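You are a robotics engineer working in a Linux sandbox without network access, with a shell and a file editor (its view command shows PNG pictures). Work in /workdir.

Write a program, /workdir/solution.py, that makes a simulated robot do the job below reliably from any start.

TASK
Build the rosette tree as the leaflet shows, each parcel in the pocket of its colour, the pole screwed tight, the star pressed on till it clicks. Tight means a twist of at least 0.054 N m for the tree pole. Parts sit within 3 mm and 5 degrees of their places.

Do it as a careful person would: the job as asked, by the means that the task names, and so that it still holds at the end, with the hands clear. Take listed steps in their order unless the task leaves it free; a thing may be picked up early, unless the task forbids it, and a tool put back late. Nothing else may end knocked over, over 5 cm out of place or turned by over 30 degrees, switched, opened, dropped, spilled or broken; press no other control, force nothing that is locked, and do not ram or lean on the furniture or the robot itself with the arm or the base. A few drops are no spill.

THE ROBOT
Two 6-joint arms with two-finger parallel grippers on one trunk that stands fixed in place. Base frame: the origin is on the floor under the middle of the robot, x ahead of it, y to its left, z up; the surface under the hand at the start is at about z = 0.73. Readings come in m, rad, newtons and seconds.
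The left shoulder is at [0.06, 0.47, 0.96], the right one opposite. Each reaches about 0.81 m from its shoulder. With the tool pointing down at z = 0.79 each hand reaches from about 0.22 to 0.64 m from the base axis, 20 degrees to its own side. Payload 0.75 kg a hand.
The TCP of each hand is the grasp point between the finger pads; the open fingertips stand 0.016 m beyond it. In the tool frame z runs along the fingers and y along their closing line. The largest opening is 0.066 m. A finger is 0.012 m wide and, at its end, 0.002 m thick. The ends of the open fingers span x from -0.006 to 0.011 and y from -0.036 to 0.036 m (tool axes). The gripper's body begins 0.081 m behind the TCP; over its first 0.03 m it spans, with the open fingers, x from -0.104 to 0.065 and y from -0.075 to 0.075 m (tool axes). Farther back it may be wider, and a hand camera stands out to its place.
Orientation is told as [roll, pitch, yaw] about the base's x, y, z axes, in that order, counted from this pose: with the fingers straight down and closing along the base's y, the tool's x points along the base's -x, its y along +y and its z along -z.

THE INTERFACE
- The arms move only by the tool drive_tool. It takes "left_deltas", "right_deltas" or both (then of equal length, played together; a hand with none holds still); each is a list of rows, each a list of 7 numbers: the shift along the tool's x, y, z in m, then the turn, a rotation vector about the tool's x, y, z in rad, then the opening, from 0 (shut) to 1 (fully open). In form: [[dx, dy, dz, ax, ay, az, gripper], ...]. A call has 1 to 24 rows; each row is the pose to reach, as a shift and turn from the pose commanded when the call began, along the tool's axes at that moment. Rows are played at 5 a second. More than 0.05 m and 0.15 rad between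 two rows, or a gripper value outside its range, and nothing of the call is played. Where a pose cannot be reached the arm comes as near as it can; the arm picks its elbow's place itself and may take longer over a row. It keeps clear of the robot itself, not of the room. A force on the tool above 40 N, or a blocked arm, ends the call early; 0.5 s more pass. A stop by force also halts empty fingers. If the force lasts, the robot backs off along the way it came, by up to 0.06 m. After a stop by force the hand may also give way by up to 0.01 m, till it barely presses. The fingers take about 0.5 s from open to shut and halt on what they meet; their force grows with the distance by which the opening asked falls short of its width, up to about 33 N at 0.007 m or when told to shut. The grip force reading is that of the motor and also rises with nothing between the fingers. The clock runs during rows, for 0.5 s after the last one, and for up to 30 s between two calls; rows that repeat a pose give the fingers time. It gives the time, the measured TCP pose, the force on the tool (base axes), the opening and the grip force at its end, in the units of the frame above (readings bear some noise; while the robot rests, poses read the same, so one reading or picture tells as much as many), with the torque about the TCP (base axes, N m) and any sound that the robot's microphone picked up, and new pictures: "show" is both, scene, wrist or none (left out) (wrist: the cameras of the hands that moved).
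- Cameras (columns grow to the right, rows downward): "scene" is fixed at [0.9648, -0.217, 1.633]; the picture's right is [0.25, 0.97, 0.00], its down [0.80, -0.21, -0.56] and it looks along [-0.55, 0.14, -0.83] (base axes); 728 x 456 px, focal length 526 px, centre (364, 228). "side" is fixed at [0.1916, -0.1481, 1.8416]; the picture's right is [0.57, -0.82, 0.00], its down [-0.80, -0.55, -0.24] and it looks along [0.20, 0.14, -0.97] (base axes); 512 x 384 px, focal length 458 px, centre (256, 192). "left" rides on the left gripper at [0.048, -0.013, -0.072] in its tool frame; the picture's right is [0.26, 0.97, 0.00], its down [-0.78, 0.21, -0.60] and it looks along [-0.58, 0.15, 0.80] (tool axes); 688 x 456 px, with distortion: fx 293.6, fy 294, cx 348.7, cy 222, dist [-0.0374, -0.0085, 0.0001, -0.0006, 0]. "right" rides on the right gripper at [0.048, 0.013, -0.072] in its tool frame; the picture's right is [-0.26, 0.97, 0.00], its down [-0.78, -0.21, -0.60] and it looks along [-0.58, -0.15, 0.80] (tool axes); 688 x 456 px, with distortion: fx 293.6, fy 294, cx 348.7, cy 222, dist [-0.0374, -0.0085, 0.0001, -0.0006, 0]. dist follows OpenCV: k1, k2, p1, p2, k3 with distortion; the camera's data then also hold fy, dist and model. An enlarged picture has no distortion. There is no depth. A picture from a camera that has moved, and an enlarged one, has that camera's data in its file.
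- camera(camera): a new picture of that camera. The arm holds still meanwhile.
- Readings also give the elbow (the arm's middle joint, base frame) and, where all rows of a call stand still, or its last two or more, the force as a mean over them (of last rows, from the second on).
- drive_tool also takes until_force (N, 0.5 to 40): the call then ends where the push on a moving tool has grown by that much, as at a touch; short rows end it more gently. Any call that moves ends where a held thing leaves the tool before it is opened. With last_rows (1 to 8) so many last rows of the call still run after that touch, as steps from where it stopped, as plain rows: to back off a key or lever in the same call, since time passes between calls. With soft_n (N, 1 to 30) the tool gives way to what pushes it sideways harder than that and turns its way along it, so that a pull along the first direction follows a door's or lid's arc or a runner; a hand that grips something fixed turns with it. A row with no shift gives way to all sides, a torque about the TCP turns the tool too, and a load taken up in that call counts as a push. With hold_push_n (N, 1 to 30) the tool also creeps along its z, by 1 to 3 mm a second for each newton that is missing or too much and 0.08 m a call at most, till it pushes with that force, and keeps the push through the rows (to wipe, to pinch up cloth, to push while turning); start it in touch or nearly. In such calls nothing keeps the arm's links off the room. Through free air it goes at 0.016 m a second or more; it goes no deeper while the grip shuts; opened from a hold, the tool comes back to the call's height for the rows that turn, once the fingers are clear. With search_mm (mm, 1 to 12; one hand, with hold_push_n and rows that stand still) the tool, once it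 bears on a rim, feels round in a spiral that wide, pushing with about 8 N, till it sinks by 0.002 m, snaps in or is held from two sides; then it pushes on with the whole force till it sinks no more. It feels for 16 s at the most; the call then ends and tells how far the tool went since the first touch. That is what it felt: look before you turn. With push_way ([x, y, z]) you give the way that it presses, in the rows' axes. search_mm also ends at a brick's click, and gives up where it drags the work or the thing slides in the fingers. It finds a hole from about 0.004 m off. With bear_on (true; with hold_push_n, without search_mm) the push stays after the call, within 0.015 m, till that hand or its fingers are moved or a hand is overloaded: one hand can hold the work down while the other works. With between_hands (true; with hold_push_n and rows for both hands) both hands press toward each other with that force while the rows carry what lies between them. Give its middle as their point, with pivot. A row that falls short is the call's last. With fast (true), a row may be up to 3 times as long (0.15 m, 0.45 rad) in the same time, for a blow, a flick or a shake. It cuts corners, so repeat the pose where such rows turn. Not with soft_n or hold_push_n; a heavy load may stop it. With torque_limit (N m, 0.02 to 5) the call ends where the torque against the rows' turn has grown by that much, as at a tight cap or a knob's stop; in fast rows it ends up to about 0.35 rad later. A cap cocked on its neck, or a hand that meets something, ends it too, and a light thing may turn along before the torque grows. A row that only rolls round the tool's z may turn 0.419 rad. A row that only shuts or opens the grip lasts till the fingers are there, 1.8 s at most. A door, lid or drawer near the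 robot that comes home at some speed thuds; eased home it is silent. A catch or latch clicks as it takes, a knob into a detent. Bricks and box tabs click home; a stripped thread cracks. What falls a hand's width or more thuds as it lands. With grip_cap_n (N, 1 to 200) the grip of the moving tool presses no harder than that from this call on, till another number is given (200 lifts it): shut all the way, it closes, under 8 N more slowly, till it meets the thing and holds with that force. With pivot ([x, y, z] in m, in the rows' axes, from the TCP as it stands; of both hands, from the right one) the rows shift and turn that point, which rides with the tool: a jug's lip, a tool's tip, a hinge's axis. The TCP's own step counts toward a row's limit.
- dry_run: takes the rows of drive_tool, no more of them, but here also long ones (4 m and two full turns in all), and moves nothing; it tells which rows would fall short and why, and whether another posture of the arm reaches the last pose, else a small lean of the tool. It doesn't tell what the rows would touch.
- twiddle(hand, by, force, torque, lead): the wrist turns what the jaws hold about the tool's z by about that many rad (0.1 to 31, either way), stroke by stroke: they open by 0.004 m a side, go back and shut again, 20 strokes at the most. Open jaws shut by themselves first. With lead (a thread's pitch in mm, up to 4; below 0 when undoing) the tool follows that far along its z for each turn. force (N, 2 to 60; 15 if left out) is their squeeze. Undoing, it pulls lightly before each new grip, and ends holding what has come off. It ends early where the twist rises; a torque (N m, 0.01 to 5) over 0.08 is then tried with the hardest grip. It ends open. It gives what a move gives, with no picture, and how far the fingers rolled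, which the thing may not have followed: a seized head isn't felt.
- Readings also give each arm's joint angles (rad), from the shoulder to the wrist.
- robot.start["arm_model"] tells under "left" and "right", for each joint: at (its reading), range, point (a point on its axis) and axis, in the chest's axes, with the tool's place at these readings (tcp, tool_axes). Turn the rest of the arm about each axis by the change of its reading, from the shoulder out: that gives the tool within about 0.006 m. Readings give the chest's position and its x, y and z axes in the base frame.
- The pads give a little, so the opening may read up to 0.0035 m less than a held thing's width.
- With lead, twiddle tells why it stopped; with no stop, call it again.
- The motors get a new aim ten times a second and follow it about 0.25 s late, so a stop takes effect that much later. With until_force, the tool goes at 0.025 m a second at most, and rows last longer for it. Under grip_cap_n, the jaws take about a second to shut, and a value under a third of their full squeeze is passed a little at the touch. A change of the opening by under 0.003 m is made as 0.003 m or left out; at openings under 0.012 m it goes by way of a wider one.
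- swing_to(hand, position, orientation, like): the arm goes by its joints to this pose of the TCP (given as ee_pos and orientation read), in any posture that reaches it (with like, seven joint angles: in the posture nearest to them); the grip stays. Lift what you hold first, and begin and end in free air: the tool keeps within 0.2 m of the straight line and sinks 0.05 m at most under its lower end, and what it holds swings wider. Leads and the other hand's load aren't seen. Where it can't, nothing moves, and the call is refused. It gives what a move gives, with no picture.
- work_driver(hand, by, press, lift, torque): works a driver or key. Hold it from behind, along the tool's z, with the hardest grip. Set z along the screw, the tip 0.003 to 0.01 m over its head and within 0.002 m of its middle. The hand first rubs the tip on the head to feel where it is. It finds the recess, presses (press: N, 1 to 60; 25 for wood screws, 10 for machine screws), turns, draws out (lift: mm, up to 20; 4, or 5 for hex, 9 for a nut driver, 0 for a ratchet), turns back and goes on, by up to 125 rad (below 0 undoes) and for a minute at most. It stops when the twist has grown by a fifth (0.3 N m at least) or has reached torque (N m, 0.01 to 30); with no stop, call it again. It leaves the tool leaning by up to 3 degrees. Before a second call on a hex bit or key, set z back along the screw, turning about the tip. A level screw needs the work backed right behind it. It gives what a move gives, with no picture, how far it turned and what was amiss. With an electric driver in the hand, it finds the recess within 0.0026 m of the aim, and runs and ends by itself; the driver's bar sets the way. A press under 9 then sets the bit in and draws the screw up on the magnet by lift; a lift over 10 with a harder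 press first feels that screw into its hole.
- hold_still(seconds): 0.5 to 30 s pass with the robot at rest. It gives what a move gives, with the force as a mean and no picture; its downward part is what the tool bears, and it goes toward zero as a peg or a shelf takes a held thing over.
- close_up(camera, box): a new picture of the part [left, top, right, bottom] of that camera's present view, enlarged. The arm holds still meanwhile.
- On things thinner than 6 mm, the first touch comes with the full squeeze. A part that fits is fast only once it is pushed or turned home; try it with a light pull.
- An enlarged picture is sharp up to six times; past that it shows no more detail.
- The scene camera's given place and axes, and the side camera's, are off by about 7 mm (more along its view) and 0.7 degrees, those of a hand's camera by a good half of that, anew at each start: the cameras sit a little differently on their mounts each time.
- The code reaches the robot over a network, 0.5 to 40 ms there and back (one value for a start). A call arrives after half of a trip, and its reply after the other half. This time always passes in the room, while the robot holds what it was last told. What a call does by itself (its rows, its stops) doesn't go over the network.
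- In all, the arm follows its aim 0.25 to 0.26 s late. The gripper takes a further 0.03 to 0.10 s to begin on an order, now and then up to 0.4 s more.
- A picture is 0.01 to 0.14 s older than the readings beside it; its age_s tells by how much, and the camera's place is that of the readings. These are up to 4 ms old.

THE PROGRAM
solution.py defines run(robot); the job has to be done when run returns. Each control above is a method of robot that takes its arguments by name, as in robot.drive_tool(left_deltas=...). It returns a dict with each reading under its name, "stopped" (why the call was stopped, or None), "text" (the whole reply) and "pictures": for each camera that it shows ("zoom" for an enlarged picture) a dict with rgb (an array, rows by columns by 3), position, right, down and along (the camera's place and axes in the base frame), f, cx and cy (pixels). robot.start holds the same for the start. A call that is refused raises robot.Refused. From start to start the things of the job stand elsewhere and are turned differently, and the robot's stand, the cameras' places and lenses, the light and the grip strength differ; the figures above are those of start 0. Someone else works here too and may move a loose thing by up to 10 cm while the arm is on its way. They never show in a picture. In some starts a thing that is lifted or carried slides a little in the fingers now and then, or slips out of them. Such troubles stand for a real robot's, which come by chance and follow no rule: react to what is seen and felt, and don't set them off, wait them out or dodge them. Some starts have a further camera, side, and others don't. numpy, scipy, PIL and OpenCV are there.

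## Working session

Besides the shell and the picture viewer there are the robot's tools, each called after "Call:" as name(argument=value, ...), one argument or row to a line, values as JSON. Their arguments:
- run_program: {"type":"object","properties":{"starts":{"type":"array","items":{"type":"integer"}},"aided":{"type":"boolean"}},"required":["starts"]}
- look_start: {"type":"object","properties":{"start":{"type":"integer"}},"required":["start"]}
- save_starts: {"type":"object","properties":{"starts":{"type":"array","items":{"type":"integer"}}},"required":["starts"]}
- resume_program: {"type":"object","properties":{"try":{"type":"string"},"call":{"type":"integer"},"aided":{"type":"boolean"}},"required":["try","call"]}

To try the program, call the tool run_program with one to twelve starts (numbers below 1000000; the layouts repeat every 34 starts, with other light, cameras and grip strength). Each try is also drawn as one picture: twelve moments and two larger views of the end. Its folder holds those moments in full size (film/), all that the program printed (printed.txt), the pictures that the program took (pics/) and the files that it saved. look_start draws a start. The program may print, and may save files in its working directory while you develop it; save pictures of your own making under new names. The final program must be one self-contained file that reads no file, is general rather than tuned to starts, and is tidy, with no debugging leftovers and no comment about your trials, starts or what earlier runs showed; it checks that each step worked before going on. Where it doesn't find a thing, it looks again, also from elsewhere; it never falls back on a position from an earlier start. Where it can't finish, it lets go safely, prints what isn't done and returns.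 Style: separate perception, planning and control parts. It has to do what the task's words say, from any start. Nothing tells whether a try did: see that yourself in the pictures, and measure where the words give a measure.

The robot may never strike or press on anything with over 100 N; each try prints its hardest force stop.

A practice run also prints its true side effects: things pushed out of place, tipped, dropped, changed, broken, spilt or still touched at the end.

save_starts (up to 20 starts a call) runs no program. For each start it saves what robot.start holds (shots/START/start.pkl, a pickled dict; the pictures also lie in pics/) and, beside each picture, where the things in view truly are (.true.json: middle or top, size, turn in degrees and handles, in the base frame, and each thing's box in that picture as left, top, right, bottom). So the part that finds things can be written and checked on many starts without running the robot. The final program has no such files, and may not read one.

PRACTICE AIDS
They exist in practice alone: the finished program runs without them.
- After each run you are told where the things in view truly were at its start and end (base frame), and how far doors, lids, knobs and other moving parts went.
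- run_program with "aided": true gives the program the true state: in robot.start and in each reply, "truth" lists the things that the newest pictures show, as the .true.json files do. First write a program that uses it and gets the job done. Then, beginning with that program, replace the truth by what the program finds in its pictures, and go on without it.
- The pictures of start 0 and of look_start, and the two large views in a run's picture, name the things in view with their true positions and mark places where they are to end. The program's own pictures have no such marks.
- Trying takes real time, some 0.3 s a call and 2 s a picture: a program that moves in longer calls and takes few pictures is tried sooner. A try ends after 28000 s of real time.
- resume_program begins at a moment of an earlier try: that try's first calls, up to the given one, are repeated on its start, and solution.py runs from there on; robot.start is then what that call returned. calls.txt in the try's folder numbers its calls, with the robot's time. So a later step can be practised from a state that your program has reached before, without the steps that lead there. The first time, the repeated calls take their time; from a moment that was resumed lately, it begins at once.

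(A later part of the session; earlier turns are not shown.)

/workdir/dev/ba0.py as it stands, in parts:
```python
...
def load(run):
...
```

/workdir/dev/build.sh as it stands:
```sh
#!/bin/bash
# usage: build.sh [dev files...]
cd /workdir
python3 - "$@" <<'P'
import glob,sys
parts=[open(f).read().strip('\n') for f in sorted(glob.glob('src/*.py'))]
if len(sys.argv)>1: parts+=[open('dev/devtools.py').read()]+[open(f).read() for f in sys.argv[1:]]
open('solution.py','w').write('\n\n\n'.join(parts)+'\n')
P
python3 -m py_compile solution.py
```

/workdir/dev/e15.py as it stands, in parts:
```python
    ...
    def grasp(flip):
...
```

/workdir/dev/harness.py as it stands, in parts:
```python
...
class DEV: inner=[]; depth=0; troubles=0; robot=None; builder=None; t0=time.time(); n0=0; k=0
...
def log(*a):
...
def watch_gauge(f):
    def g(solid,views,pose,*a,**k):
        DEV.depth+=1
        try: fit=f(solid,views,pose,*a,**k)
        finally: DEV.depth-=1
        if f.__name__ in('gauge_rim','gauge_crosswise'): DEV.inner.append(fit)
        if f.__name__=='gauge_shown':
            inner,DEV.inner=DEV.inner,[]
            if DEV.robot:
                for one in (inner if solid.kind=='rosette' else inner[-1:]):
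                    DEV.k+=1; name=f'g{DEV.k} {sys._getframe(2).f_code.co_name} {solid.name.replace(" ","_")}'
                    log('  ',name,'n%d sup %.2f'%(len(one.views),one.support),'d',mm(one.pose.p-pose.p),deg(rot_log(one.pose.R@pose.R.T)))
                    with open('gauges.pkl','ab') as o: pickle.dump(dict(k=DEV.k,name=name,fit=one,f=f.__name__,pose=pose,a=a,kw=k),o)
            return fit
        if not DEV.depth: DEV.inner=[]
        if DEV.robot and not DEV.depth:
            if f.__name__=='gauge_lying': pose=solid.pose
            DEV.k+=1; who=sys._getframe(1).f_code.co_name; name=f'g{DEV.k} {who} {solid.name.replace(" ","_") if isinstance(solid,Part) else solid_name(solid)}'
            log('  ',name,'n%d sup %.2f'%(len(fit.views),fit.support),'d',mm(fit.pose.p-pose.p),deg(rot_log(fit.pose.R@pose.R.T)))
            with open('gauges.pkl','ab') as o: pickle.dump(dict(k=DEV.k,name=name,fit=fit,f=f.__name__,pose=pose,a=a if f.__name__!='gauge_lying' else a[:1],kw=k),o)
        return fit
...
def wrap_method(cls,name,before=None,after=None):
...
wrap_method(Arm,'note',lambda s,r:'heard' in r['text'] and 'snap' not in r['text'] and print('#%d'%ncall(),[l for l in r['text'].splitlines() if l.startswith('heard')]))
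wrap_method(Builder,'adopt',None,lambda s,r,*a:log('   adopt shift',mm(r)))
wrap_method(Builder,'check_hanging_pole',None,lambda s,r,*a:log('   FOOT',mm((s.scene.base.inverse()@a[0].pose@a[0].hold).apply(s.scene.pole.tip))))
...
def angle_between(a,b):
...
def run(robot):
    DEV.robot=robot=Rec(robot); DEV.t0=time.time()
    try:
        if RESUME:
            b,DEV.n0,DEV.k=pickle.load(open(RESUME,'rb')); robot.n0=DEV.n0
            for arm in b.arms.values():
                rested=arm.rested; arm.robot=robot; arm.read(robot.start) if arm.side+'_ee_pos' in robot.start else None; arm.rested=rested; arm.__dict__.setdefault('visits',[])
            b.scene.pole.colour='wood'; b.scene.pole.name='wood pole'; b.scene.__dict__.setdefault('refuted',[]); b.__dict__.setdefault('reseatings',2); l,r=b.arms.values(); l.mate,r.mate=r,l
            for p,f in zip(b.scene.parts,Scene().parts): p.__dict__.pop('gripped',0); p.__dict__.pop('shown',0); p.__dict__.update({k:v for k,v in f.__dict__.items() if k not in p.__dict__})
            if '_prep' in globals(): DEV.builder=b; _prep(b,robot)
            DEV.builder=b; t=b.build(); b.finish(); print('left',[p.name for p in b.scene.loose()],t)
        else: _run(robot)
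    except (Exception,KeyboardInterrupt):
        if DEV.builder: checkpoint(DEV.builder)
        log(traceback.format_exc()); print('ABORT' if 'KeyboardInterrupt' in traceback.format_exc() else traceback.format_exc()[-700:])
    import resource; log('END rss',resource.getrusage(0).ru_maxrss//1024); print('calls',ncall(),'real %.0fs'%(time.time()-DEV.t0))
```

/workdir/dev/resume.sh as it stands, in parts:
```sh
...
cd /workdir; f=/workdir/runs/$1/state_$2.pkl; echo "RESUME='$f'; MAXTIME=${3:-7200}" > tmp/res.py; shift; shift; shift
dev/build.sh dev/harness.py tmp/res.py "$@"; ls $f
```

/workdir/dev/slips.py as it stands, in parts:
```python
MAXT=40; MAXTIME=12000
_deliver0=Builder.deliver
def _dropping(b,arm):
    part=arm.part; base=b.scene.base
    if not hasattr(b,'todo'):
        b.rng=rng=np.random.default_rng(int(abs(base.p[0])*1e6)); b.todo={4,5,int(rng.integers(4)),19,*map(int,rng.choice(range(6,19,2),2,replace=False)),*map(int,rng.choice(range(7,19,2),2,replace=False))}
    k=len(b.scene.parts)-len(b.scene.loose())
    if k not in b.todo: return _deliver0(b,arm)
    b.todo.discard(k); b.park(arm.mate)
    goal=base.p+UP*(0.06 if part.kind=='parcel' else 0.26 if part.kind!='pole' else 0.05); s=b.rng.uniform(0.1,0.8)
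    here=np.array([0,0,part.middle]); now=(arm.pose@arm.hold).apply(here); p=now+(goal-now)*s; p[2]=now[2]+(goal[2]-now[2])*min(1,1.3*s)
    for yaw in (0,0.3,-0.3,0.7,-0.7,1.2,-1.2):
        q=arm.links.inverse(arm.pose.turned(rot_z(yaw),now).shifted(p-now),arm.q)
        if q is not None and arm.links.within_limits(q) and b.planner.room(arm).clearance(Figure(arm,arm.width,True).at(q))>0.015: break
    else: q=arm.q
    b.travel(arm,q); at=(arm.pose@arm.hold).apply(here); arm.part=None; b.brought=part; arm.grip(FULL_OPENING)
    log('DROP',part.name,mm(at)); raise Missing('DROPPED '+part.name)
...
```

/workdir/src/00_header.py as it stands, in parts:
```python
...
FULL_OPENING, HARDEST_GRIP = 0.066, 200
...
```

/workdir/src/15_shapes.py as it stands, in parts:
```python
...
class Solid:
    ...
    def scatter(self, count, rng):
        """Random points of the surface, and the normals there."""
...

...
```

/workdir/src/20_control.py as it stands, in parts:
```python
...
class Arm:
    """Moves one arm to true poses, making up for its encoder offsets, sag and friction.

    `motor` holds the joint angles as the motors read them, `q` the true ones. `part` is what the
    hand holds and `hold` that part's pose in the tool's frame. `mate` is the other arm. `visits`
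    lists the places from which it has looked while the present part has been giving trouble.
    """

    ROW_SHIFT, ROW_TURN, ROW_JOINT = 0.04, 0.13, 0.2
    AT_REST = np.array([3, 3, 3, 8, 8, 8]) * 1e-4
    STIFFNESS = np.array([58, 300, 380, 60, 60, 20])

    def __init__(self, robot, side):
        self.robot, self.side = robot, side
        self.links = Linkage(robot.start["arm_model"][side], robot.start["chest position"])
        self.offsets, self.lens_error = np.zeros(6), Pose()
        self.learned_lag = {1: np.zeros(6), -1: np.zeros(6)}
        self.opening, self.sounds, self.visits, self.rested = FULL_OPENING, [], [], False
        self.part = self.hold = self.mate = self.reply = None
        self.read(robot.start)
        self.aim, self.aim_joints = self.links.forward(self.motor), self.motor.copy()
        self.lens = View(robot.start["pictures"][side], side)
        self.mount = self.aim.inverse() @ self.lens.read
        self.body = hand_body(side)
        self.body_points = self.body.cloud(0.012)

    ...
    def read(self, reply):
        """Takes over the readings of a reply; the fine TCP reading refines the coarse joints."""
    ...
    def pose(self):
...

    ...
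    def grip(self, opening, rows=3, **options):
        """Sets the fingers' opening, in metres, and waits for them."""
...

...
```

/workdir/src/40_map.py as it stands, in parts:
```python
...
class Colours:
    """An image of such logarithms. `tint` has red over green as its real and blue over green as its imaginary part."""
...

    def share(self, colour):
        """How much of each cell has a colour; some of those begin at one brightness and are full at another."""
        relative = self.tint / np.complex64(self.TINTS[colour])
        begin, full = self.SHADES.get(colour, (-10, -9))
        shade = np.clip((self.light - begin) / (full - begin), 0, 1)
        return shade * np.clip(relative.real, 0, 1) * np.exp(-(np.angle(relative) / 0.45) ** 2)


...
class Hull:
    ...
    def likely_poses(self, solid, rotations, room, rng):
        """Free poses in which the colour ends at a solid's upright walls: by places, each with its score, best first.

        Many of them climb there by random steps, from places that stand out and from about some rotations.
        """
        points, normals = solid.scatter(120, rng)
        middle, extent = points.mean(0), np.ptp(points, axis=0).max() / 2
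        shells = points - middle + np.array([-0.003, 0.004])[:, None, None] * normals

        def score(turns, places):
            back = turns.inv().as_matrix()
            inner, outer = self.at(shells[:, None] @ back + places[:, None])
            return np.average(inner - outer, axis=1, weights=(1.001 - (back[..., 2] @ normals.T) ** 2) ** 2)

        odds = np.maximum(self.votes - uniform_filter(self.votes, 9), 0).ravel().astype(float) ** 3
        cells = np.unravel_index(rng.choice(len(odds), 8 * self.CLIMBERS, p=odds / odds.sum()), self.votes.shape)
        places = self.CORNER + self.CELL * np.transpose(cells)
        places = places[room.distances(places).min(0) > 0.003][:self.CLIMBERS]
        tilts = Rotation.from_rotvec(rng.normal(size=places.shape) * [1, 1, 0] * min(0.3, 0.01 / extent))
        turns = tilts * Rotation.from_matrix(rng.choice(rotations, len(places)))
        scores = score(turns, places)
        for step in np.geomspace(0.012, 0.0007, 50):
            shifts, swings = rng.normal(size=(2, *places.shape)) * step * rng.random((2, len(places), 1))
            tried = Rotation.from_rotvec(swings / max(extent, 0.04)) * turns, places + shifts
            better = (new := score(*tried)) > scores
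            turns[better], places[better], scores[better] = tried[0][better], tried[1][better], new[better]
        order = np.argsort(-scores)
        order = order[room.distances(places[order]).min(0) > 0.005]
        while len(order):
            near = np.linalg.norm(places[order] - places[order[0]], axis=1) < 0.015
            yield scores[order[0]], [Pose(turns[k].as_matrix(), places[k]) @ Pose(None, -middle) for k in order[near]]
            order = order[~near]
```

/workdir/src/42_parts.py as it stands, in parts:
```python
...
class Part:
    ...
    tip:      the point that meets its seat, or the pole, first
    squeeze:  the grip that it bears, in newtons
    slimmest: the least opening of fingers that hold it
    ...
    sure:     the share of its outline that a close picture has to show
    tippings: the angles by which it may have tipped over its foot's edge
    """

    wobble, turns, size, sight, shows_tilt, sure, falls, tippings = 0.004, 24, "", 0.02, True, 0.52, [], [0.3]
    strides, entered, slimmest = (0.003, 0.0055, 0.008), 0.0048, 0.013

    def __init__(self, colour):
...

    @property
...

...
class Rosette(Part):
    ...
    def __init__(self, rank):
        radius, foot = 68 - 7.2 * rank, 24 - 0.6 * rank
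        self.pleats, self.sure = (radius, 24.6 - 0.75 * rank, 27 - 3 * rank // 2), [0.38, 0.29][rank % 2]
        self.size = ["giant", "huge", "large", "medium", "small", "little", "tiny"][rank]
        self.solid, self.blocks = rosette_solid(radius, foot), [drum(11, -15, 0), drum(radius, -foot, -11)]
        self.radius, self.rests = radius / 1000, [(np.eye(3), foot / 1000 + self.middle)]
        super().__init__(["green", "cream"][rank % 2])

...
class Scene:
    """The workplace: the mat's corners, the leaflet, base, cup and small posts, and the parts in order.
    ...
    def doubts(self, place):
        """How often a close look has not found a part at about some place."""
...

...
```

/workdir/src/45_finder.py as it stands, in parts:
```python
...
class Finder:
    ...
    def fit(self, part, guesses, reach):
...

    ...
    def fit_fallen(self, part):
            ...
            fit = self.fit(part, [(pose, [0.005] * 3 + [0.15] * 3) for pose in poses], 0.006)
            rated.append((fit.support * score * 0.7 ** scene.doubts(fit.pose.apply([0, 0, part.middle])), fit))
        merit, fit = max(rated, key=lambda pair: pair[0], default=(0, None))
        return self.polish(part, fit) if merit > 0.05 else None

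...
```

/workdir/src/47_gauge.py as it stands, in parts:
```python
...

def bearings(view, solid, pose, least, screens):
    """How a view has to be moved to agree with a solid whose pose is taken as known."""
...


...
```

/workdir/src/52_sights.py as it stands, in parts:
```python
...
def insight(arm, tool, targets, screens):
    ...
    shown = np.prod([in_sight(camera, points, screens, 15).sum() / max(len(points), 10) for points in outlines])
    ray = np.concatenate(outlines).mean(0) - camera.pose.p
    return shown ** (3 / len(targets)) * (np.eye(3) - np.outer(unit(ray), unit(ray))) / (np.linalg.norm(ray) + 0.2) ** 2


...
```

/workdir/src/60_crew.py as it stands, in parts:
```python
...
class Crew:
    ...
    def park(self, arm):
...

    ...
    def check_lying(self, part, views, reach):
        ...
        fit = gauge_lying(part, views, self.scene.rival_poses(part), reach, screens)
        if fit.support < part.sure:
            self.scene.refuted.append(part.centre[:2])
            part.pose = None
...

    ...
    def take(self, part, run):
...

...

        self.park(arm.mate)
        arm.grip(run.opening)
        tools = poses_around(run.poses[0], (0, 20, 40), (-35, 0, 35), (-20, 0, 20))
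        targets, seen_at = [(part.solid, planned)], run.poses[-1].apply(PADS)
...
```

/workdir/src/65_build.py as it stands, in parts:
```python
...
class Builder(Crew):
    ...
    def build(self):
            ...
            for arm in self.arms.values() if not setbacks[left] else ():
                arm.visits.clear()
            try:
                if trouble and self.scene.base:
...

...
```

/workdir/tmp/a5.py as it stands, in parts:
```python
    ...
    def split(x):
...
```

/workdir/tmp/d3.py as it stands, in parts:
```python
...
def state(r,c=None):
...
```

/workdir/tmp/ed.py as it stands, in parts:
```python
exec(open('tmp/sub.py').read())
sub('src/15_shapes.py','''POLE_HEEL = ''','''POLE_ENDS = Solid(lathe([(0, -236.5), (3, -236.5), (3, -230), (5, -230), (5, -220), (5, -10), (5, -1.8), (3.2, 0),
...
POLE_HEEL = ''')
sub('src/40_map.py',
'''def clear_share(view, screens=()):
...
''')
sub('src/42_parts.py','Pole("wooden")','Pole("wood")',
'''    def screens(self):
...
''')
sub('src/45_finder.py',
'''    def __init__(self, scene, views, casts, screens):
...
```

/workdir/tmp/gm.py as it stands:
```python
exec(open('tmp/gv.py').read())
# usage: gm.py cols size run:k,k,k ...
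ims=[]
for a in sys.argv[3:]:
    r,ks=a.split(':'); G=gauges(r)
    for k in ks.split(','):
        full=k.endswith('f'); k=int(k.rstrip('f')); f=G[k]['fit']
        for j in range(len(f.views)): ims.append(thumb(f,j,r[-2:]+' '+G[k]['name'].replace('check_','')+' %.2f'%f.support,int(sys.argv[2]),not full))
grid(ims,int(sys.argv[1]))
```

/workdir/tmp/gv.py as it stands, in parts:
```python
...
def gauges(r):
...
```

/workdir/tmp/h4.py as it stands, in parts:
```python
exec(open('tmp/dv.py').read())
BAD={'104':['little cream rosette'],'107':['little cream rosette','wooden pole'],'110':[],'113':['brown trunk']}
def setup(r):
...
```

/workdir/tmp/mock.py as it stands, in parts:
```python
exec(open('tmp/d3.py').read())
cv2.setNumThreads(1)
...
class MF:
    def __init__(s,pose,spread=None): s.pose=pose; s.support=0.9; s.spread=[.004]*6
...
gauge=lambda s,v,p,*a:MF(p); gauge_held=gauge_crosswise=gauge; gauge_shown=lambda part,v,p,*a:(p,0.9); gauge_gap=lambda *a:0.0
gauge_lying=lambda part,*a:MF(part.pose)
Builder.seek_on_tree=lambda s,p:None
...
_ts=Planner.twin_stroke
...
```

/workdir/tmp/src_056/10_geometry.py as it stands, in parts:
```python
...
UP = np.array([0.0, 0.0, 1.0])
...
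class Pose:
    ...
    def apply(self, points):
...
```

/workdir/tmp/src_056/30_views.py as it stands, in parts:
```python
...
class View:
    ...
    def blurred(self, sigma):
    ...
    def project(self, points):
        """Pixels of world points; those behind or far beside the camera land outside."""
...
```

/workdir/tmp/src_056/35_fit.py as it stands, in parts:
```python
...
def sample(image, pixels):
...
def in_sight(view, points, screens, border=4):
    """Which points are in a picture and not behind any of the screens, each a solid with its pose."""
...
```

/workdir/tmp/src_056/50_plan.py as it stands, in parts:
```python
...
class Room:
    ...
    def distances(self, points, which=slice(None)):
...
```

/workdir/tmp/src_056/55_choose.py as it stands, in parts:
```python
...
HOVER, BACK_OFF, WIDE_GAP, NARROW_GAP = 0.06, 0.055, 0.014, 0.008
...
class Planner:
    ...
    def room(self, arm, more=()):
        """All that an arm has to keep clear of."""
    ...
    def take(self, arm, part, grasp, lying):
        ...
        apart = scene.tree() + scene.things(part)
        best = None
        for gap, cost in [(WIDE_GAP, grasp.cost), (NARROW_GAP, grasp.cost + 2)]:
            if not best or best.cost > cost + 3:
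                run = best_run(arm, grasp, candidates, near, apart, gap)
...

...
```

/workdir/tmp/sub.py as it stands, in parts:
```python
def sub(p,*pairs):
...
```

```bash
cd /workdir && grep -vE "nudge|grip|ENTRY" runs/060_start145/log.txt | awk -F'[# ]' '$2>=1460' | grep -E "ERRAND|TROUBLE|SURVEY|DROP|check_seated|check_lying" | cut -c1-150 | head -120
```

```text
#1469 2012s DROP medium cream rosette [417.8 78.4 911.2]
#1469 2012s TROUBLE DROPPED medium cream rosette
#1478 2023s    g139 check_lying medium_cream_rosette n2 sup 0.44 d [4.7 -13.6 12.9] [17.3 -3.5 -1.4]
#1478 2023s TROUBLE the medium cream rosette does not sit in its place
#1486 2034s    g140 check_lying medium_cream_rosette n2 sup 0.54 d [1.3 -9.4 3.8] [14.3 0.0 1.8]
#1486 2034s ERRAND medium cream rosette right lean 0.78 cost 0.3 at [479.2 -57.4 989.2] 
#1493 2042s    g141 check_lying medium_cream_rosette n1 sup 0.00 d [-0.6 -0.4 0.5] [-0.6 0.6 0.2]
#1493 2042s TROUBLE the medium cream rosette is not where it was seen
#1504 2055s    g142 check_lying medium_cream_rosette n2 sup 0.46 d [-6.8 2.9 18.2] [14.9 -0.6 5.9]
#1504 2055s TROUBLE the medium cream rosette does not sit in its place
#1512 2066s    g143 check_lying medium_cream_rosette n2 sup 0.51 d [9.2 -3.5 4.6] [1.3 18.2 -0.7]
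#1512 2067s ERRAND medium cream rosette right lean 0.92 cost 0.5 at [481.8 -55.3 990.2] 
#1519 2075s    g144 check_lying medium_cream_rosette n1 sup 0.26 d [-1.4 2.0 1.0] [1.0 -0.4 -0.7]
#1519 2075s TROUBLE the medium cream rosette is not where it was seen
#1530 2086s    g145 check_lying medium_cream_rosette n2 sup 0.16 d [0.1 -0.8 -0.2] [-1.6 -0.1 0.9]
#1530 2086s TROUBLE the medium cream rosette is not where it was seen
#1538 2099s    g146 check_lying medium_cream_rosette n2 sup 0.19 d [-6.2 -1.7 -5.3] [24.5 0.7 0.3]
#1538 2099s TROUBLE the medium cream rosette is not where it was seen
#1638 2171s SURVEY missing: []
#1638 2173s ERRAND medium cream rosette left lean 0.92 cost 0.2 at [418.1 76.7 746.7] 
#1643 2183s    g147 check_lying medium_cream_rosette n1 sup 0.55 d [2.3 -1.7 -1.1] [0.0 0.0 5.1]
#1648 2187s    g148 check_lying medium_cream_rosette n2 sup 0.50 d [-1.6 1.6 1.6] [0.1 0.0 1.5]
#1695 2359s    g157 check_lying medium_cream_rosette n1 sup 0.71 d [-1.2 0.8 0.3] [-0.3 -0.5 0.0]
#1695 2359s ERRAND red bead left lean 0.92 cost 0.2 at [456.6 170.1 747.0] 
#1704 2369s    g158 check_lying red_bead n1 sup 0.87 d [-1.3 0.5 0.8] [0.0 -0.0 -1.3]
#1709 2374s    g159 check_lying red_bead n2 sup 0.91 d [0.7 0.4 -0.5] [0.0 -0.1 0.4]
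#1720 2388s DROP red bead [474.5 -2.4 1022.9]
#1720 2388s TROUBLE DROPPED red bead
#1730 2402s    g160 check_lying red_bead n2 sup 0.44 d [4.3 -8.7 8.4] [14.6 0.4 0.2]
#1730 2402s TROUBLE the red bead is not where it was seen
#1738 2415s    g161 check_lying red_bead n2 sup 0.47 d [3.5 -9.5 4.1] [14.0 0.7 -1.3]
#1738 2415s TROUBLE the red bead is not where it was seen
#1838 2483s SURVEY missing: []
#1838 2485s ERRAND red bead left lean 0.92 cost 0.2 at [368.0 -1.3 745.9] 
#1843 2493s    g162 check_lying red_bead n1 sup 0.85 d [-0.2 0.6 2.0] [-0.0 -0.0 -1.5]
#1848 2498s    g163 check_lying red_bead n2 sup 0.92 d [0.6 -0.9 -0.7] [-0.1 -0.1 -0.8]
#1890 2573s    g169 check_lying red_bead n1 sup 0.79 d [0.3 -0.1 0.5] [-0.5 0.2 1.9]
#1890 2574s ERRAND small green rosette right lean 0.78 cost 0.1 at [389.1 -416.6 742.3] 
#1896 2580s    g170 check_lying small_green_rosette n1 sup 0.59 d [3.6 1.5 2.0] [-0.1 0.0 -1.5]
#1901 2586s    g171 check_lying small_green_rosette n2 sup 0.56 d [1.7 -0.5 -1.6] [-0.3 -0.4 -4.4]
#1913 2619s DROP small green rosette [429.4 -272.4 916.7]
#1913 2619s TROUBLE DROPPED small green rosette
#1925 2632s    g172 check_lying small_green_rosette n2 sup 0.47 d [6.9 -8.9 4.2] [12.6 13.3 0.2]
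#1925 2632s ERRAND red bead left lean 0.92 cost 0.2 at [474.0 79.3 746.0] 
#1931 2639s    g173 check_lying red_bead n1 sup 0.79 d [-0.9 1.0 1.9] [-0.0 -0.0 -0.5]
#1936 2643s    g174 check_lying red_bead n2 sup 0.80 d [0.4 -0.2 -0.2] [-0.0 -0.0 -3.1]
#1973 2706s    g180 check_lying red_bead n1 sup 0.26 d [-4.6 1.8 -0.2] [-0.6 -0.0 -0.2]
#1973 2706s TROUBLE the red bead is not where it was seen
#1985 2723s    g181 check_lying red_bead n2 sup 0.24 d [5.7 -9.2 -3.3] [14.2 4.4 3.2]
#1985 2723s TROUBLE the red bead is not where it was seen
#1993 2736s    g182 check_lying red_bead n2 sup 0.48 d [2.3 -11.0 -4.6] [17.8 0.6 -0.3]
#1993 2736s TROUBLE the red bead is not where it was seen
#2087 2841s SURVEY missing: []
#2087 2843s ERRAND red bead left lean 0.92 cost 0.1 at [396.3 -18.8 937.5] 
#2095 2867s    g183 check_lying red_bead n1 sup 0.66 d [11.5 12.0 3.6] [-2.2 3.0 -19.0]
#2095 2867s TROUBLE the red bead has shifted
#2095 2867s ERRAND red bead right lean 0.92 cost 0.2 at [541.2 -215.6 747.2] 
#2102 2876s    g184 check_lying red_bead n1 sup 0.86 d [0.6 2.2 1.3] [-0.0 -0.1 -2.3]
#2107 2880s    g185 check_lying red_bead n2 sup 0.76 d [1.0 -0.4 -0.7] [-0.0 -0.2 1.1]
#2148 2963s    g191 check_lying red_bead n1 sup 0.82 d [-0.2 -1.3 -4.3] [0.5 -0.4 -1.5]
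#2148 2963s ERRAND little cream rosette left lean 0.92 cost 0.1 at [406.8 264.8 745.3] 
#2155 2971s    g192 check_lying little_cream_rosette n1 sup 0.63 d [-0.0 0.2 -0.1] [-0.0 -0.2 -2.6]
#2160 2975s    g193 check_lying little_cream_rosette n2 sup 0.66 d [0.1 -0.0 0.0] [-0.0 -0.0 3.2]
#2208 3072s    g202 check_lying little_cream_rosette n1 sup 0.68 d [-0.7 1.0 -4.8] [-0.5 -0.0 1.2]
#2208 3072s ERRAND red bead left lean 0.92 cost 0.1 at [406.4 -5.9 941.4] 
#2215 3080s    g203 check_lying red_bead n1 sup 0.69 d [8.4 -5.0 -4.2] [-1.4 2.9 24.9]
#2215 3080s TROUBLE the red bead has shifted
#2215 3081s ERRAND red bead right lean 0.78 cost 0.2 at [413.0 -9.9 936.9] 
#2225 3091s    g204 check_lying red_bead n1 sup 0.47 d [11.9 -6.9 -0.6] [0.8 1.2 16.4]
#2225 3091s TROUBLE the red bead is not where it was seen
#2327 3186s SURVEY missing: []
#2327 3187s ERRAND red bead right lean 0.78 cost 0.3 at [530.4 -547.8 1001.6] 
#2332 3207s    g205 check_lying red_bead n1 sup 0.29 d [-12.7 14.3 3.6] [0.4 20.6 -23.4]
#2332 3207s TROUBLE the red bead is not where it was seen
#2432 3326s SURVEY missing: []
#2432 3327s ERRAND red bead left lean 0.92 cost 0.2 at [281.5 -21.6 966.0] 
#2437 3346s    g206 check_lying red_bead n1 sup 0.00 d [-0.2 -0.1 0.0] [-0.7 0.4 0.6]
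#2437 3346s TROUBLE the red bead is not where it was seen
#2536 3446s SURVEY missing: []
#2536 3447s ERRAND red bead right lean 0.78 cost 0.1 at [470.3 -543.5 1004.9] 
#2540 3467s    g207 check_lying red_bead n1 sup 0.50 d [-0.2 17.6 -256.3] [30.6 19.4 -99.7]
#2540 3467s TROUBLE the red bead is not where it was seen
#2639 3536s SURVEY missing: []
#2639 3538s TROUBLE there is no way to bring the red bead
#2737 3630s SURVEY missing: []
#2737 3630s ERRAND red bead right lean 0.78 cost 0.0 at [379.8 -267.7 1012.9] 
#2741 3650s    g208 check_lying red_bead n1 sup 0.17 d [3.0 14.7 7.5] [-12.3 0.7 3.9]
#2741 3650s TROUBLE the red bead is not where it was seen
#2819 3760s SURVEY missing: []
#2819 3762s TROUBLE there is no way to bring the red bead
#2905 3877s SURVEY missing: []
#2905 3878s ERRAND red bead right lean 0.78 cost 0.1 at [631.0 -417.2 1016.8] 
#2910 3899s    g209 check_lying red_bead n1 sup 0.66 d [13.6 -9.5 1.2] [0.2 0.0 1.4]
#2910 3899s TROUBLE the red bead has shifted
#2910 3899s ERRAND red bead right lean 0.78 cost 0.1 at [644.4 -426.7 1018.1] 
#2914 3905s    g210 check_lying red_bead n1 sup 0.51 d [9.5 -8.7 1.7] [0.4 0.2 -1.9]
#2914 3905s TROUBLE the red bead is not where it was seen
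#3014 4030s SURVEY missing: []
#3014 4031s ERRAND red bead right lean 0.78 cost 0.1 at [386.2 -281.5 1019.3] 
#3019 4052s    g211 check_lying red_bead n1 sup 0.31 d [-4.3 11.1 -5.1] [-13.7 14.7 10.0]
#3019 4052s TROUBLE the red bead is not where it was seen
#3119 4176s SURVEY missing: []
#3119 4178s TROUBLE there is no way to bring the red bead
#3191 4280s SURVEY missing: []
#3191 4281s ERRAND red bead right lean 0.78 cost 0.1 at [494.2 -524.0 1014.3] 
#3195 4300s    g212 check_lying red_bead n1 sup 0.00 d [0.5 0.1 -0.4] [-0.7 0.2 -0.2]
#3195 4300s TROUBLE the red bead is not where it was seen
#3294 4371s SURVEY missing: []
#3294 4373s TROUBLE there is no way to bring the red bead
#3381 4490s SURVEY missing: []
#3381 4493s TROUBLE there is no way to bring the red bead
```

```bash
cd /workdir && cat > tmp/cs.py <<'E'
exec(open('tmp/d3.py').read())
PARTS={p.name:p for p in Scene().parts}
def share(part,fit,casts):
    points,normals=part.solid.scatter(400,np.random.default_rng(0)); points=fit.pose.apply(points+0.0003*normals); out=[]
    for view,screens in zip(fit.views,fit.screens):
        seen=in_sight(view,points,[*screens,(part.solid,fit.pose)])
        if seen.sum()<10: out.append(np.nan); continue
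        c=sample(view.blurred(1),view.project(points[seen])[None])
        L=np.log(c+6.0)-casts[view.side]; L-=L.mean(2,keepdims=True)
        C=Colours(L); C.light=C.light*0+(-1 if part.colour=='brown' else 0)
        out.append(C.share(part.colour).mean())
    return out
rows=[]
for r in sys.argv[1:]:
    b=state(r); G=gauges(r)
    for k,g in G.items():
        if g['f']!='gauge_lying': continue
        name=g['name'].split()[-1].replace('_',' ').replace('wooden','wood'); part=PARTS[name]; f=g['fit']
        rows.append((r,k,name,part.kind,part.colour,f.support,part.sure,share(part,f,b.casts),f.pose.p,np.degrees(angle_between(f.pose.R[:,2],g['pose'].R[:,2])),f.pose.p-g['pose'].p))
pickle.dump(rows,open('tmp/cs_%s.pkl'%sys.argv[1],'wb'))
E
sed -n 1,60p src/30_views.py | grep -n "def \|blurred" ; (OMP_NUM_THREADS=1 python3 tmp/cs.py 055_start70 055_start71 055_start73 055_start76 055_start77 060_start138 060_start145 054_start6 > tmp/o1.txt 2>&1 &  OMP_NUM_THREADS=1 python3 tmp/cs.py 055_start81 055_start83 055_start84 055_start85 055_start87 060_start150 060_start153 054_start7 054_start18 > tmp/o2.txt 2>&1; wait); cat tmp/o1.txt tmp/o2.txt | tail
cat > tmp/t.py <<'E'
import pickle,glob,numpy as np,collections
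rows=sum([pickle.load(open(f,'rb')) for f in glob.glob('tmp/cs_*.pkl')],[])
by=collections.defaultdict(list)
for r in rows: by[r[3],r[4]].append(r)
for key,R in by.items():
    ok=[r for r in R if r[5]>=r[6]]; s=np.array([np.nanmin(r[7]) for r in ok])
    print(key,len(ok),np.percentile(s,[0,2,10,50,90]).round(2))
    for r in sorted(ok,key=lambda r:np.nanmin(r[7]))[:9 if key[0] in('rosette','bead') else 3]: print('     ',r[0],r[1],'sup %.2f'%r[5],np.round(r[7],2),(r[8]*1e3).round(),'%.0f'%r[9])
E
python3 tmp/t.py
```

```text
8:    def __init__(self, picture, side):
19:    def moved(self, change):
25:    def blurred(self, sigma):
26:        return self.blurred_to(max(-1, round(2 * math.log2(sigma))))
29:    def blurred_to(self, half_octaves):
32:    def project(self, points):
40:    def normalised(self, pixels):
44:    def inside(self, pixels, border=0):
48:def find_features(view, sift):
58:def match_features(first, second):
('parcel', 'blue') 115 [0.2  0.26 0.33 0.37 0.45]
      060_start138 28 sup 0.95 [0.2] [488. -44. 774.] 0
      055_start76 29 sup 0.97 [0.25 0.36] [ 348. -287.  762.] 0
      055_start76 28 sup 0.97 [0.25] [ 348. -286.  762.] 0
('parcel', 'red') 105 [0.31 0.36 0.39 0.46 0.52]
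      060_start145 26 sup 0.93 [0.53 0.31] [392.  51. 755.] 1
      055_start76 36 sup 0.89 [0.47 0.35] [400. -52. 764.] 0
      060_start138 30 sup 0.89 [0.49 0.36] [ 307. -143.  760.] 0
('pole', 'wood') 49 [0.47 0.56 0.59 0.7  0.85]
      060_start138 41 sup 0.56 [0.83 0.47] [ 537. -327.  742.] 0
      060_start138 37 sup 0.94 [0.67 0.56] [ 613. -114.  974.] 1
      060_start153 39 sup 0.94 [0.69 0.57] [ 620. -217.  977.] 0
('trunk', 'brown') 61 [0.5  0.55 0.58 0.67 0.82]
      055_start70 68 sup 0.84 [0.62 0.5 ] [628. 190. 787.] 0
      054_start6 61 sup 0.80 [0.63 0.55] [624. -51. 788.] 0
      060_start150 72 sup 0.81 [0.64 0.55] [593. 121. 790.] 0
('rosette', 'green') 201 [0.   0.04 0.4  0.73 0.82]
      060_start150 88 sup 0.44 [0.] [ 525.  -15. 1003.] 52
      060_start145 172 sup 0.47 [0.01 0.  ] [485. -61. 933.] 18
      055_start84 198 sup 0.40 [0.38 0.01] [ 304. -380.  759.] 0
      060_start150 85 sup 0.44 [0.02 0.03] [532. -17. 851.] 27
      060_start150 86 sup 0.47 [0.06 0.04] [529. -17. 997.] 17
      060_start150 87 sup 0.38 [0.04] [511. -16. 992.] 42
      055_start76 167 sup 0.45 [0.14] [527.   9. 897.] 8
      054_start18 193 sup 0.63 [0.27 0.38] [ 392. -230.  758.] 0
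      055_start87 182 sup 0.54 [0.29 0.46] [ 482. -393.  747.] 0
('bead', 'red') 314 [0.   0.38 0.49 0.57 0.68]
      060_start145 203 sup 0.69 [0.] [412. -15. 937.] 25
      060_start145 183 sup 0.66 [0.1] [410.  -2. 941.] 19
      054_start7 184 sup 0.85 [0.26] [428. 142. 748.] 6
      055_start85 194 sup 0.76 [0.58 0.3 ] [478. 299. 742.] 0
      055_start84 86 sup 0.78 [0.52 0.36] [425. 340. 738.] 0
      054_start7 187 sup 0.77 [0.63 0.37] [431. 149. 745.] 0
      060_start138 92 sup 0.87 [0.52 0.38] [490. 413. 739.] 0
      060_start153 218 sup 0.64 [0.55 0.38] [475. 300. 742.] 0
      055_start87 76 sup 0.92 [0.65 0.39] [386. 327. 747.] 0
('rosette', 'cream') 154 [0.08 0.11 0.81 0.87 0.92]
      060_start138 145 sup 0.44 [0.9  0.08] [534. -15. 917.] 17
      060_start150 161 sup 0.76 [0.1] [ 540.  -17. 1001.] 36
      060_start138 146 sup 0.47 [0.8  0.11] [532. -12. 995.] 17
      060_start145 143 sup 0.51 [0.78 0.11] [ 487.  -56. 1006.] 18
      060_start138 147 sup 0.37 [0.12] [517.  -6. 995.] 27
      060_start138 142 sup 0.37 [0.68 0.13] [531.  -3. 910.] 16
      060_start150 160 sup 0.31 [0.81 0.15] [518. -16. 995.] 14
      060_start145 142 sup 0.46 [0.91 0.15] [472. -50. 922.] 15
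      060_start138 148 sup 0.89 [0.15] [ 534.  -12. 1000.] 40
('star', 'gold') 57 [0.22 0.23 0.25 0.3  0.38]
      055_start71 219 sup 0.69 [0.22 0.31] [525.  -7. 975.] 0
      055_start71 216 sup 0.66 [0.23 0.3 ] [525.  -7. 975.] 0
      055_start71 225 sup 0.68 [0.23 0.31] [526.  -7. 975.] 0
```

```bash
cd /workdir && python3 tmp/gm.py 6 250 055_start84:198f 055_start76:167f 054_start18:193f 055_start87:182f 060_start150:161f 060_start138:148f 060_start145:172f; grep -n -B6 -A8 "g167 " runs/055_start76/log.txt | grep -v nudge | cut -c1-150; grep -E "ERRAND|TROUBLE|SURVEY|DROP|check_lying" runs/060_start150/log.txt | awk -F'[# ]' '$2>=900 && $2<1260' | cut -c1-170
```

```text
601-#1234 2701s    g165 enter large_green_rosette n1 sup 0.74 d [2.5 8.0 2.5] [-1.6 4.6 -0.1]
602-#1234 2701s    ENTRY depth 5.7 off 0.1 tilt 5 slip [0.6 -0.3 1.1]
604-#1237 2720s    g166 enter large_green_rosette n1 sup 0.68 d [2.2 8.6 1.4] [-1.8 4.4 -2.0]
605-#1237 2720s    ENTRY depth 11.2 off 0.4 tilt 5 slip [0.1 0.0 -0.2]
606:#1243 2761s    g167 check_lying large_green_rosette n1 sup 0.45 d [4.0 1.6 20.4] [4.9 -6.2 2.6]
607-#1243 2761s TROUBLE the large green rosette does not sit in its place
608-#1243 2761s RECOVER
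609-#1254 2775s    g168 check_lying large_green_rosette n2 sup 0.58 d [-0.1 -1.0 -0.9] [-0.1 1.0 -1.0]
610-#1254 2776s ERRAND red bead left lean 0.92 cost 0.2 at [420.1 350.5 735.2] 
611-#1260 2785s    g169 check_lying red_bead n1 sup 0.90 d [-0.9 2.2 0.0] [-0.0 -0.0 -0.9]
613-#1265 2790s    g170 check_lying red_bead n2 sup 0.91 d [0.4 -0.5 -0.4] [-0.1 0.0 0.4]
#976 1414s SURVEY missing: []
#976 1418s ERRAND brown trunk left lean 1.05 cost 0.8 at [579.8 89.1 764.7] 
#981 1426s    g75 check_lying brown_trunk n1 sup 0.90 d [1.0 -0.3 -0.4] [0.1 0.2 5.1]
#986 1430s    g76 check_lying brown_trunk n2 sup 0.88 d [-0.8 0.6 0.4] [0.1 0.1 -8.5]
#1028 1490s    g82 check_lying brown_trunk n1 sup 0.88 d [0.1 1.0 0.8] [-0.5 -0.3 -0.6]
#1028 1490s ERRAND giant green rosette left lean 0.92 cost 0.4 at [606.9 301.2 748.7] 
#1036 1497s    g83 check_lying giant_green_rosette n1 sup 0.65 d [0.2 0.9 -1.8] [-0.0 -0.1 -0.1]
#1041 1503s    g84 check_lying giant_green_rosette n2 sup 0.58 d [-0.3 0.1 0.2] [-0.0 -0.2 12.2]
#1050 1516s DROP giant green rosette [580.5 194.2 903.8]
#1050 1516s TROUBLE DROPPED giant green rosette
#1060 1528s    g85 check_lying giant_green_rosette n2 sup 0.44 d [7.5 -4.3 23.6] [-0.3 27.3 -0.1]
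#1060 1528s TROUBLE the giant green rosette does not sit in its place
#1068 1538s    g86 check_lying giant_green_rosette n2 sup 0.47 d [4.5 -4.8 -3.1] [-0.0 16.6 -0.4]
#1068 1539s ERRAND giant green rosette left lean 1.05 cost 1.1 at [524.3 -16.7 981.0] 
#1073 1547s    g87 check_lying giant_green_rosette n1 sup 0.38 d [-18.5 1.2 -5.6] [-16.4 -32.0 47.6]
#1073 1547s TROUBLE the giant green rosette has shifted
#1073 1547s ERRAND giant green rosette right lean 0.92 cost 0.4 at [517.4 -19.6 976.6] 
#1080 1555s    g88 check_lying giant_green_rosette n1 sup 0.44 d [14.7 0.2 11.6] [24.3 43.4 -32.6]
#1080 1555s TROUBLE the giant green rosette has shifted
#1080 1555s ERRAND giant green rosette right lean 0.92 cost 0.3 at [518.9 -12.4 987.8] 
#1085 1561s    g89 check_lying giant_green_rosette n1 sup 0.30 d [-10.0 6.3 -3.8] [-29.8 -4.9 -40.2]
#1085 1561s TROUBLE the giant green rosette is not where it was seen
#1097 1575s    g90 check_lying giant_green_rosette n2 sup 0.13 d [-14.2 1.7 14.2] [4.6 -17.2 2.8]
#1097 1575s TROUBLE the giant green rosette is not where it was seen
#1104 1585s    g91 check_lying giant_green_rosette n2 sup 0.37 d [9.0 -2.7 4.9] [0.1 17.6 -0.4]
#1104 1585s TROUBLE the giant green rosette is not where it was seen
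#1188 1638s SURVEY missing: []
#1188 1643s ERRAND giant green rosette left lean 0.92 cost 0.4 at [582.7 193.0 747.7] 
#1193 1651s    g92 check_lying giant_green_rosette n1 sup 0.69 d [0.4 0.4 -0.5] [-0.0 -0.1 6.0]
#1198 1654s    g93 check_lying giant_green_rosette n2 sup 0.72 d [0.0 -0.0 -0.1] [-0.0 -0.1 1.5]
#1252 1749s    g101 check_lying giant_green_rosette n1 sup 0.72 d [-0.4 0.1 1.0] [-0.7 -0.3 0.1]
#1252 1749s ERRAND red bead left lean 0.92 cost 0.1 at [355.6 122.3 744.8] 
#1259 1756s    g102 check_lying red_bead n1 sup 0.83 d [-0.6 -0.0 1.1] [-0.0 -0.0 -0.8]
```

View /workdir/tmp/a.png

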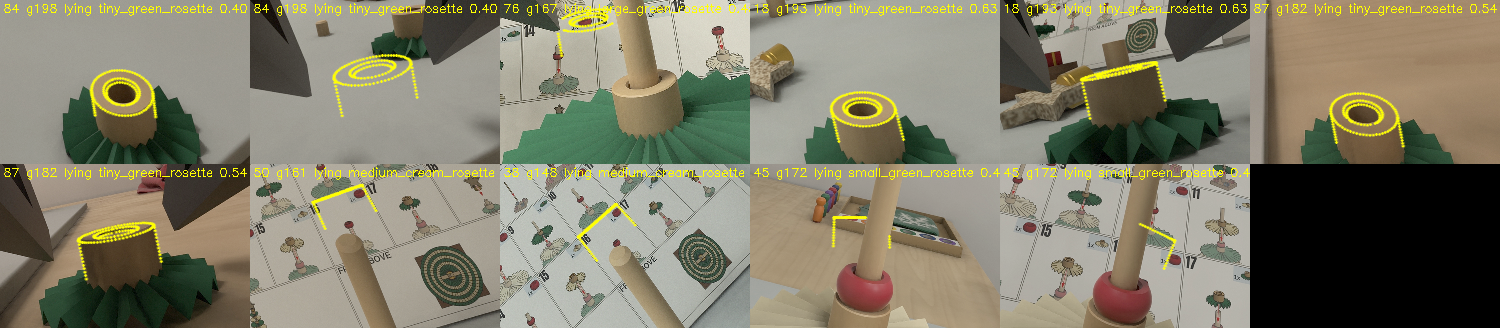

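```bash
cd /workdir && cat > tmp/e.py <<'E'
exec(open('tmp/sub.py').read())
sub('src/40_map.py',
'''    def share(self, colour):
        """How much of each cell has a colour; some of those begin at one brightness and are full at another."""
        relative = self.tint / np.complex64(self.TINTS[colour])
        begin, full = self.SHADES.get(colour, (-10, -9))
        shade = np.clip((self.light - begin) / (full - begin), 0, 1)
        return shade * np.clip(relative.real, 0, 1) * np.exp(-(np.angle(relative) / 0.45) ** 2)
''','''    def hue(self, colour):
        """How much of each cell has the tint of a colour."""
        relative = self.tint / np.complex64(self.TINTS[colour])
        return np.clip(relative.real, 0, 1) * np.exp(-(np.angle(relative) / 0.45) ** 2)

    def share(self, colour):
        """How much of each cell has a colour; some of those begin at one brightness and are full at another."""
        begin, full = self.SHADES.get(colour, (-10, -9))
        return self.hue(colour) * np.clip((self.light - begin) / (full - begin), 0, 1)
''',
'''        """Free poses in which the colour ends at a solid's upright walls: by places, each with its score, best first.

        Many of them climb there by random steps, from places that stand out and from about some rotations.
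        """
''','''        """Poses in which the colour ends at a solid's upright walls: by places, each with its score, best first.

        Many of them climb there by random steps, from places that stand out and from about some rotations.
        They are neither within anything in the room nor far from all of it.
        """
''',
'''        odds = np.maximum(''','''        def possible(places, least):
            gaps = room.distances(places).min(0)
            return (gaps > least) & (gaps < extent + 0.015)

        odds = np.maximum(''',
'places = places[room.distances(places).min(0) > 0.003][:self.CLIMBERS]','places = places[possible(places, 0.003)][:self.CLIMBERS]',
'order = order[room.distances(places[order]).min(0) > 0.005]','order = order[possible(places[order], 0.005)]')
sub('src/45_finder.py',
'''            rated.append((fit.support * score * 0.7 ** scene.doubts(fit.pose.apply([0, 0, part.middle])), fit))
''','''            if room.distances(fit.pose.apply(part.solid.quads.reshape(-1, 3)) - 0.012 * UP).min() < 0:
                rated.append((fit.support * score * 0.7 ** scene.doubts(fit.pose.apply([0, 0, part.middle])), fit))
''')
sub('src/47_gauge.py',
'''def bearings(view''','''def tinted_share(part, fit, casts):
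    """The share of a fitted part's surface that has its colour, in the view in which that is least."""
    points, normals = part.solid.scatter(400, np.random.default_rng(0))
    points, shares = fit.pose.apply(points + 0.0003 * normals), []
    for view, screens in zip(fit.views, fit.screens):
        pixels = view.project(points)[in_sight(view, points, [*screens, (part.solid, fit.pose)])]
        if len(pixels) >= 10:
            colours = Colours(np.log(sample(view.blurred(1), pixels[None]) + 6.0) - casts[view.side])
            shares.append(colours.hue(part.colour).mean())
    return min(shares, default=0)


def bearings(view''')
sub('src/42_parts.py',
'''    tippings: the angles''','''    tinted:   the share of its surface that has to show its colour there
    tippings: the angles''',
'''    strides, entered, slimmest = (0.003, 0.0055, 0.008), 0.0048, 0.013
''','''    strides, entered, slimmest, tinted = (0.003, 0.0055, 0.008), 0.0048, 0.013, 0.1
''',
'''        self.pleats, self.sure = (radius, 24.6 - 0.75 * rank, 27 - 3 * rank // 2), [0.38, 0.29][rank % 2]
''','''        colour, self.sure, self.tinted = [("green", 0.38, 0.1), ("cream", 0.29, 0.35)][rank % 2]
        self.pleats = radius, 24.6 - 0.75 * rank, 27 - 3 * rank // 2
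''','''super().__init__(["green", "cream"][rank % 2])''','super().__init__(colour)')
sub('src/60_crew.py','        if fit.support < part.sure:\n','        if fit.support < part.sure or tinted_share(part, fit, self.casts) < part.tinted:\n',
'''        self.park(arm.mate)
        arm.grip(run.opening)
        tools =''','''        arm.tries.append(run.grasp)
        self.park(arm.mate)
        arm.grip(run.opening)
        tools =''')
sub('src/52_sights.py','''    ray = np.concatenate(outlines)''','''    if not shown:
        return np.zeros((3, 3))
    ray = np.concatenate(outlines)''')
sub('src/20_control.py','''hand holds and `hold` that part's pose in the tool's frame. `mate` is the other arm. `visits`
    lists the places from which it has looked while the present part has been giving trouble.
''','''hand holds and `hold` that part's pose in the tool's frame. `mate` is the other arm. While a part
    is giving trouble, `visits` and `tries` list the places it has looked from and the grasps it has tried.
''','self.opening, self.sounds, self.visits, self.rested = FULL_OPENING, [], [], False','self.opening, self.sounds, self.visits, self.tries, self.rested = FULL_OPENING, [], [], [], False')
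sub('src/55_choose.py','''        best = None
        for gap, cost in [(WIDE_GAP, grasp.cost), (NARROW_GAP, grasp.cost + 2)]:
''','''        best, least = None, grasp.cost + 2 * max(0, arm.tries.count(grasp) - 1)
        for gap, cost in [(WIDE_GAP, least), (NARROW_GAP, least + 2)]:
''')
sub('src/65_build.py','                arm.visits.clear()\n','                arm.visits, arm.tries = [], []\n')
sub('dev/harness.py',"arm.__dict__.setdefault('visits',[])","arm.__dict__.setdefault('visits',[]); arm.__dict__.setdefault('tries',[])",
"wrap_method(Builder,'adopt'","""_ts=tinted_share
def tinted_share(*a):
    r=_ts(*a); DEV.robot and log('      tinted %.2f'%r); return r
wrap_method(Builder,'adopt'""")
sub('tmp/mock.py','gauge_lying=lambda','tinted_share=lambda *a:1; gauge_lying=lambda')
E
python3 tmp/e.py; python3 - <<'E'
import pickle,glob,numpy as np
rows=sum([pickle.load(open(f,'rb')) for f in glob.glob('/workdir/tmp/cs_*.pkl')],[])
print([(r[0],r[1],r[2],r[7]) for r in rows if r[5]>=r[6] and np.isnan(r[7]).all()])
print(sorted(round(float(np.nanmin(r[7])),2) for r in rows if r[4]=='cream' and r[5]>=r[6])[:25])
E
sed -i "s/\['little cream rosette','wooden pole'\]/['little cream rosette','wooden pole']/" tmp/h4.py; bash tmp/h4.sh | cut -c1-170
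```

```text
[]
[0.08, 0.1, 0.11, 0.11, 0.12, 0.13, 0.15, 0.15, 0.15, 0.16, 0.19, 0.19, 0.78, 0.78, 0.79, 0.8, 0.81, 0.81, 0.81, 0.81, 0.82, 0.82, 0.82, 0.82, 0.83]
104 little cream  19s 0.49 0.44 0.29 was 0.50 sup 0.50 [479  26 777] z1.00
104 tiny green r  20s 0.39 0.32 0.27 was 0.74 sup 0.75 [501 -33 776] z1.00
104 wooden pole  28s 0.54 0.47 0.47 was 0.57 sup 0.53 [ 564 -188  742] z0.00
104 blue parcel [612 -46 751] 22s 0.32 0.21 0.20 was 0.76 sup 0.79 [612 -47 750] z1.00
104 gold star [ 433 -142  746] 25s 0.36 0.19 0.19 was 0.67 sup 0.67 [ 433 -141  747] z-0.14
104 brown trunk [609 152 772] 24s 0.30 0.26 0.23 was 0.82 sup 0.82 [608 152 772] z1.00
104 red bead [379  83 742] 20s 0.44 0.22 0.22 was 0.67 sup 0.68 [379  83 742] z1.00
104 red bead [500 256 741] 20s 0.41 0.25 0.24 was 0.70 sup 0.71 [500 255 741] z0.98
107 little cream  20s 0.43 0.28 0.26 was 0.66 sup 0.68 [452 -29 779] z1.00
107 red bead  20s 0.38 0.27 0.22 was 0.63 sup 0.63 [417 -59 765] z0.98
107 wooden pole  27s 0.41 0.40 0.34 was 0.66 sup 0.66 [ 557 -223  745] z0.03
107 blue parcel [ 539 -242  753] 21s 0.39 0.26 0.25 was 0.89 sup 0.91 [ 540 -242  752] z1.00
107 huge cream r [ 538 -320  759] 18s 0.46 0.29 0.20 was 0.59 sup 0.59 [ 538 -320  759] z0.99
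107 gold star [387 -54 748] 24s 0.45 0.20 0.16 was 0.48 sup 0.80 [388 -55 748] z0.17
107 brown trunk [590 -24 749] 22s 0.37 0.23 0.19 was 0.85 sup 0.85 [590 -24 749] z-0.01
107 red bead [334 -22 743] 19s 0.44 0.25 0.19 was 0.58 sup 0.69 [334 -22 743] z-1.00
110 wooden pole  30s 0.51 0.46 0.44 was 0.59 sup 0.58 [ 599 -217  749] z0.00
110 red parcel [366  -1 753] 23s 0.31 0.27 0.24 was 0.85 sup 0.85 [365  -1 754] z1.00
110 large green  [ 523 -114  760] 20s 0.61 0.33 0.31 was 0.73 sup 0.75 [ 514 -112  771] z0.97
110 tiny green r [ 450 -152  756] 19s 0.46 0.37 0.32 was 0.75 sup 0.75 [ 450 -152  757] z1.00
110 gold star [ 433 -186  748] 25s 0.37 0.15 0.14 was 0.37 sup 0.65 [ 433 -187  749] z-0.14
110 brown trunk [550 218 774] 23s 0.30 0.26 0.24 was 0.89 sup 0.92 [550 218 751] z-1.00
110 red bead [487 109 742] 21s 0.42 0.30 0.24 was 0.65 sup 0.67 [486 109 742] z0.99
113 small green   19s 0.47 0.34 0.27 was 0.75 sup 0.75 [506 -88 777] z0.93
113 brown trunk  24s 0.18 0.17 0.17 was 0.72 sup 0.74 [535  32 799] z1.00
113 wooden pole  29s 0.52 0.49 0.46 was 0.65 sup 0.65 [ 552 -185  745] z-0.00
113 blue parcel [498  -3 779] 20s 0.34 0.27 0.23 was 0.77 sup 0.77 [499  -3 778] z1.00
113 tiny green r [ 441 -126  762] 18s 0.42 0.30 0.25 was 0.66 sup 0.67 [ 441 -125  763] z0.98
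113 gold star [ 334 -148  748] 22s 0.48 0.26 0.22 was 0.55 sup 0.71 [ 334 -148  748] z-0.13
113 red bead [469 125 746] 19s 0.41 0.31 0.23 was 0.66 sup 0.70 [469 125 746] z0.99
113 red bead [551 216 749] 20s 0.47 0.29 0.21 was 0.78 sup 0.78 [548 216 751] z0.06
```

```bash
cd /workdir && sed -i 's/b.rng.uniform(0.1,0.8)/b.rng.uniform(0.3,0.97)/; s/MAXT=40; MAXTIME=12000/MAXT=36; MAXTIME=5400/' dev/slips.py && dev/build.sh dev/harness.py dev/slips.py
```

```text
(no output)
```

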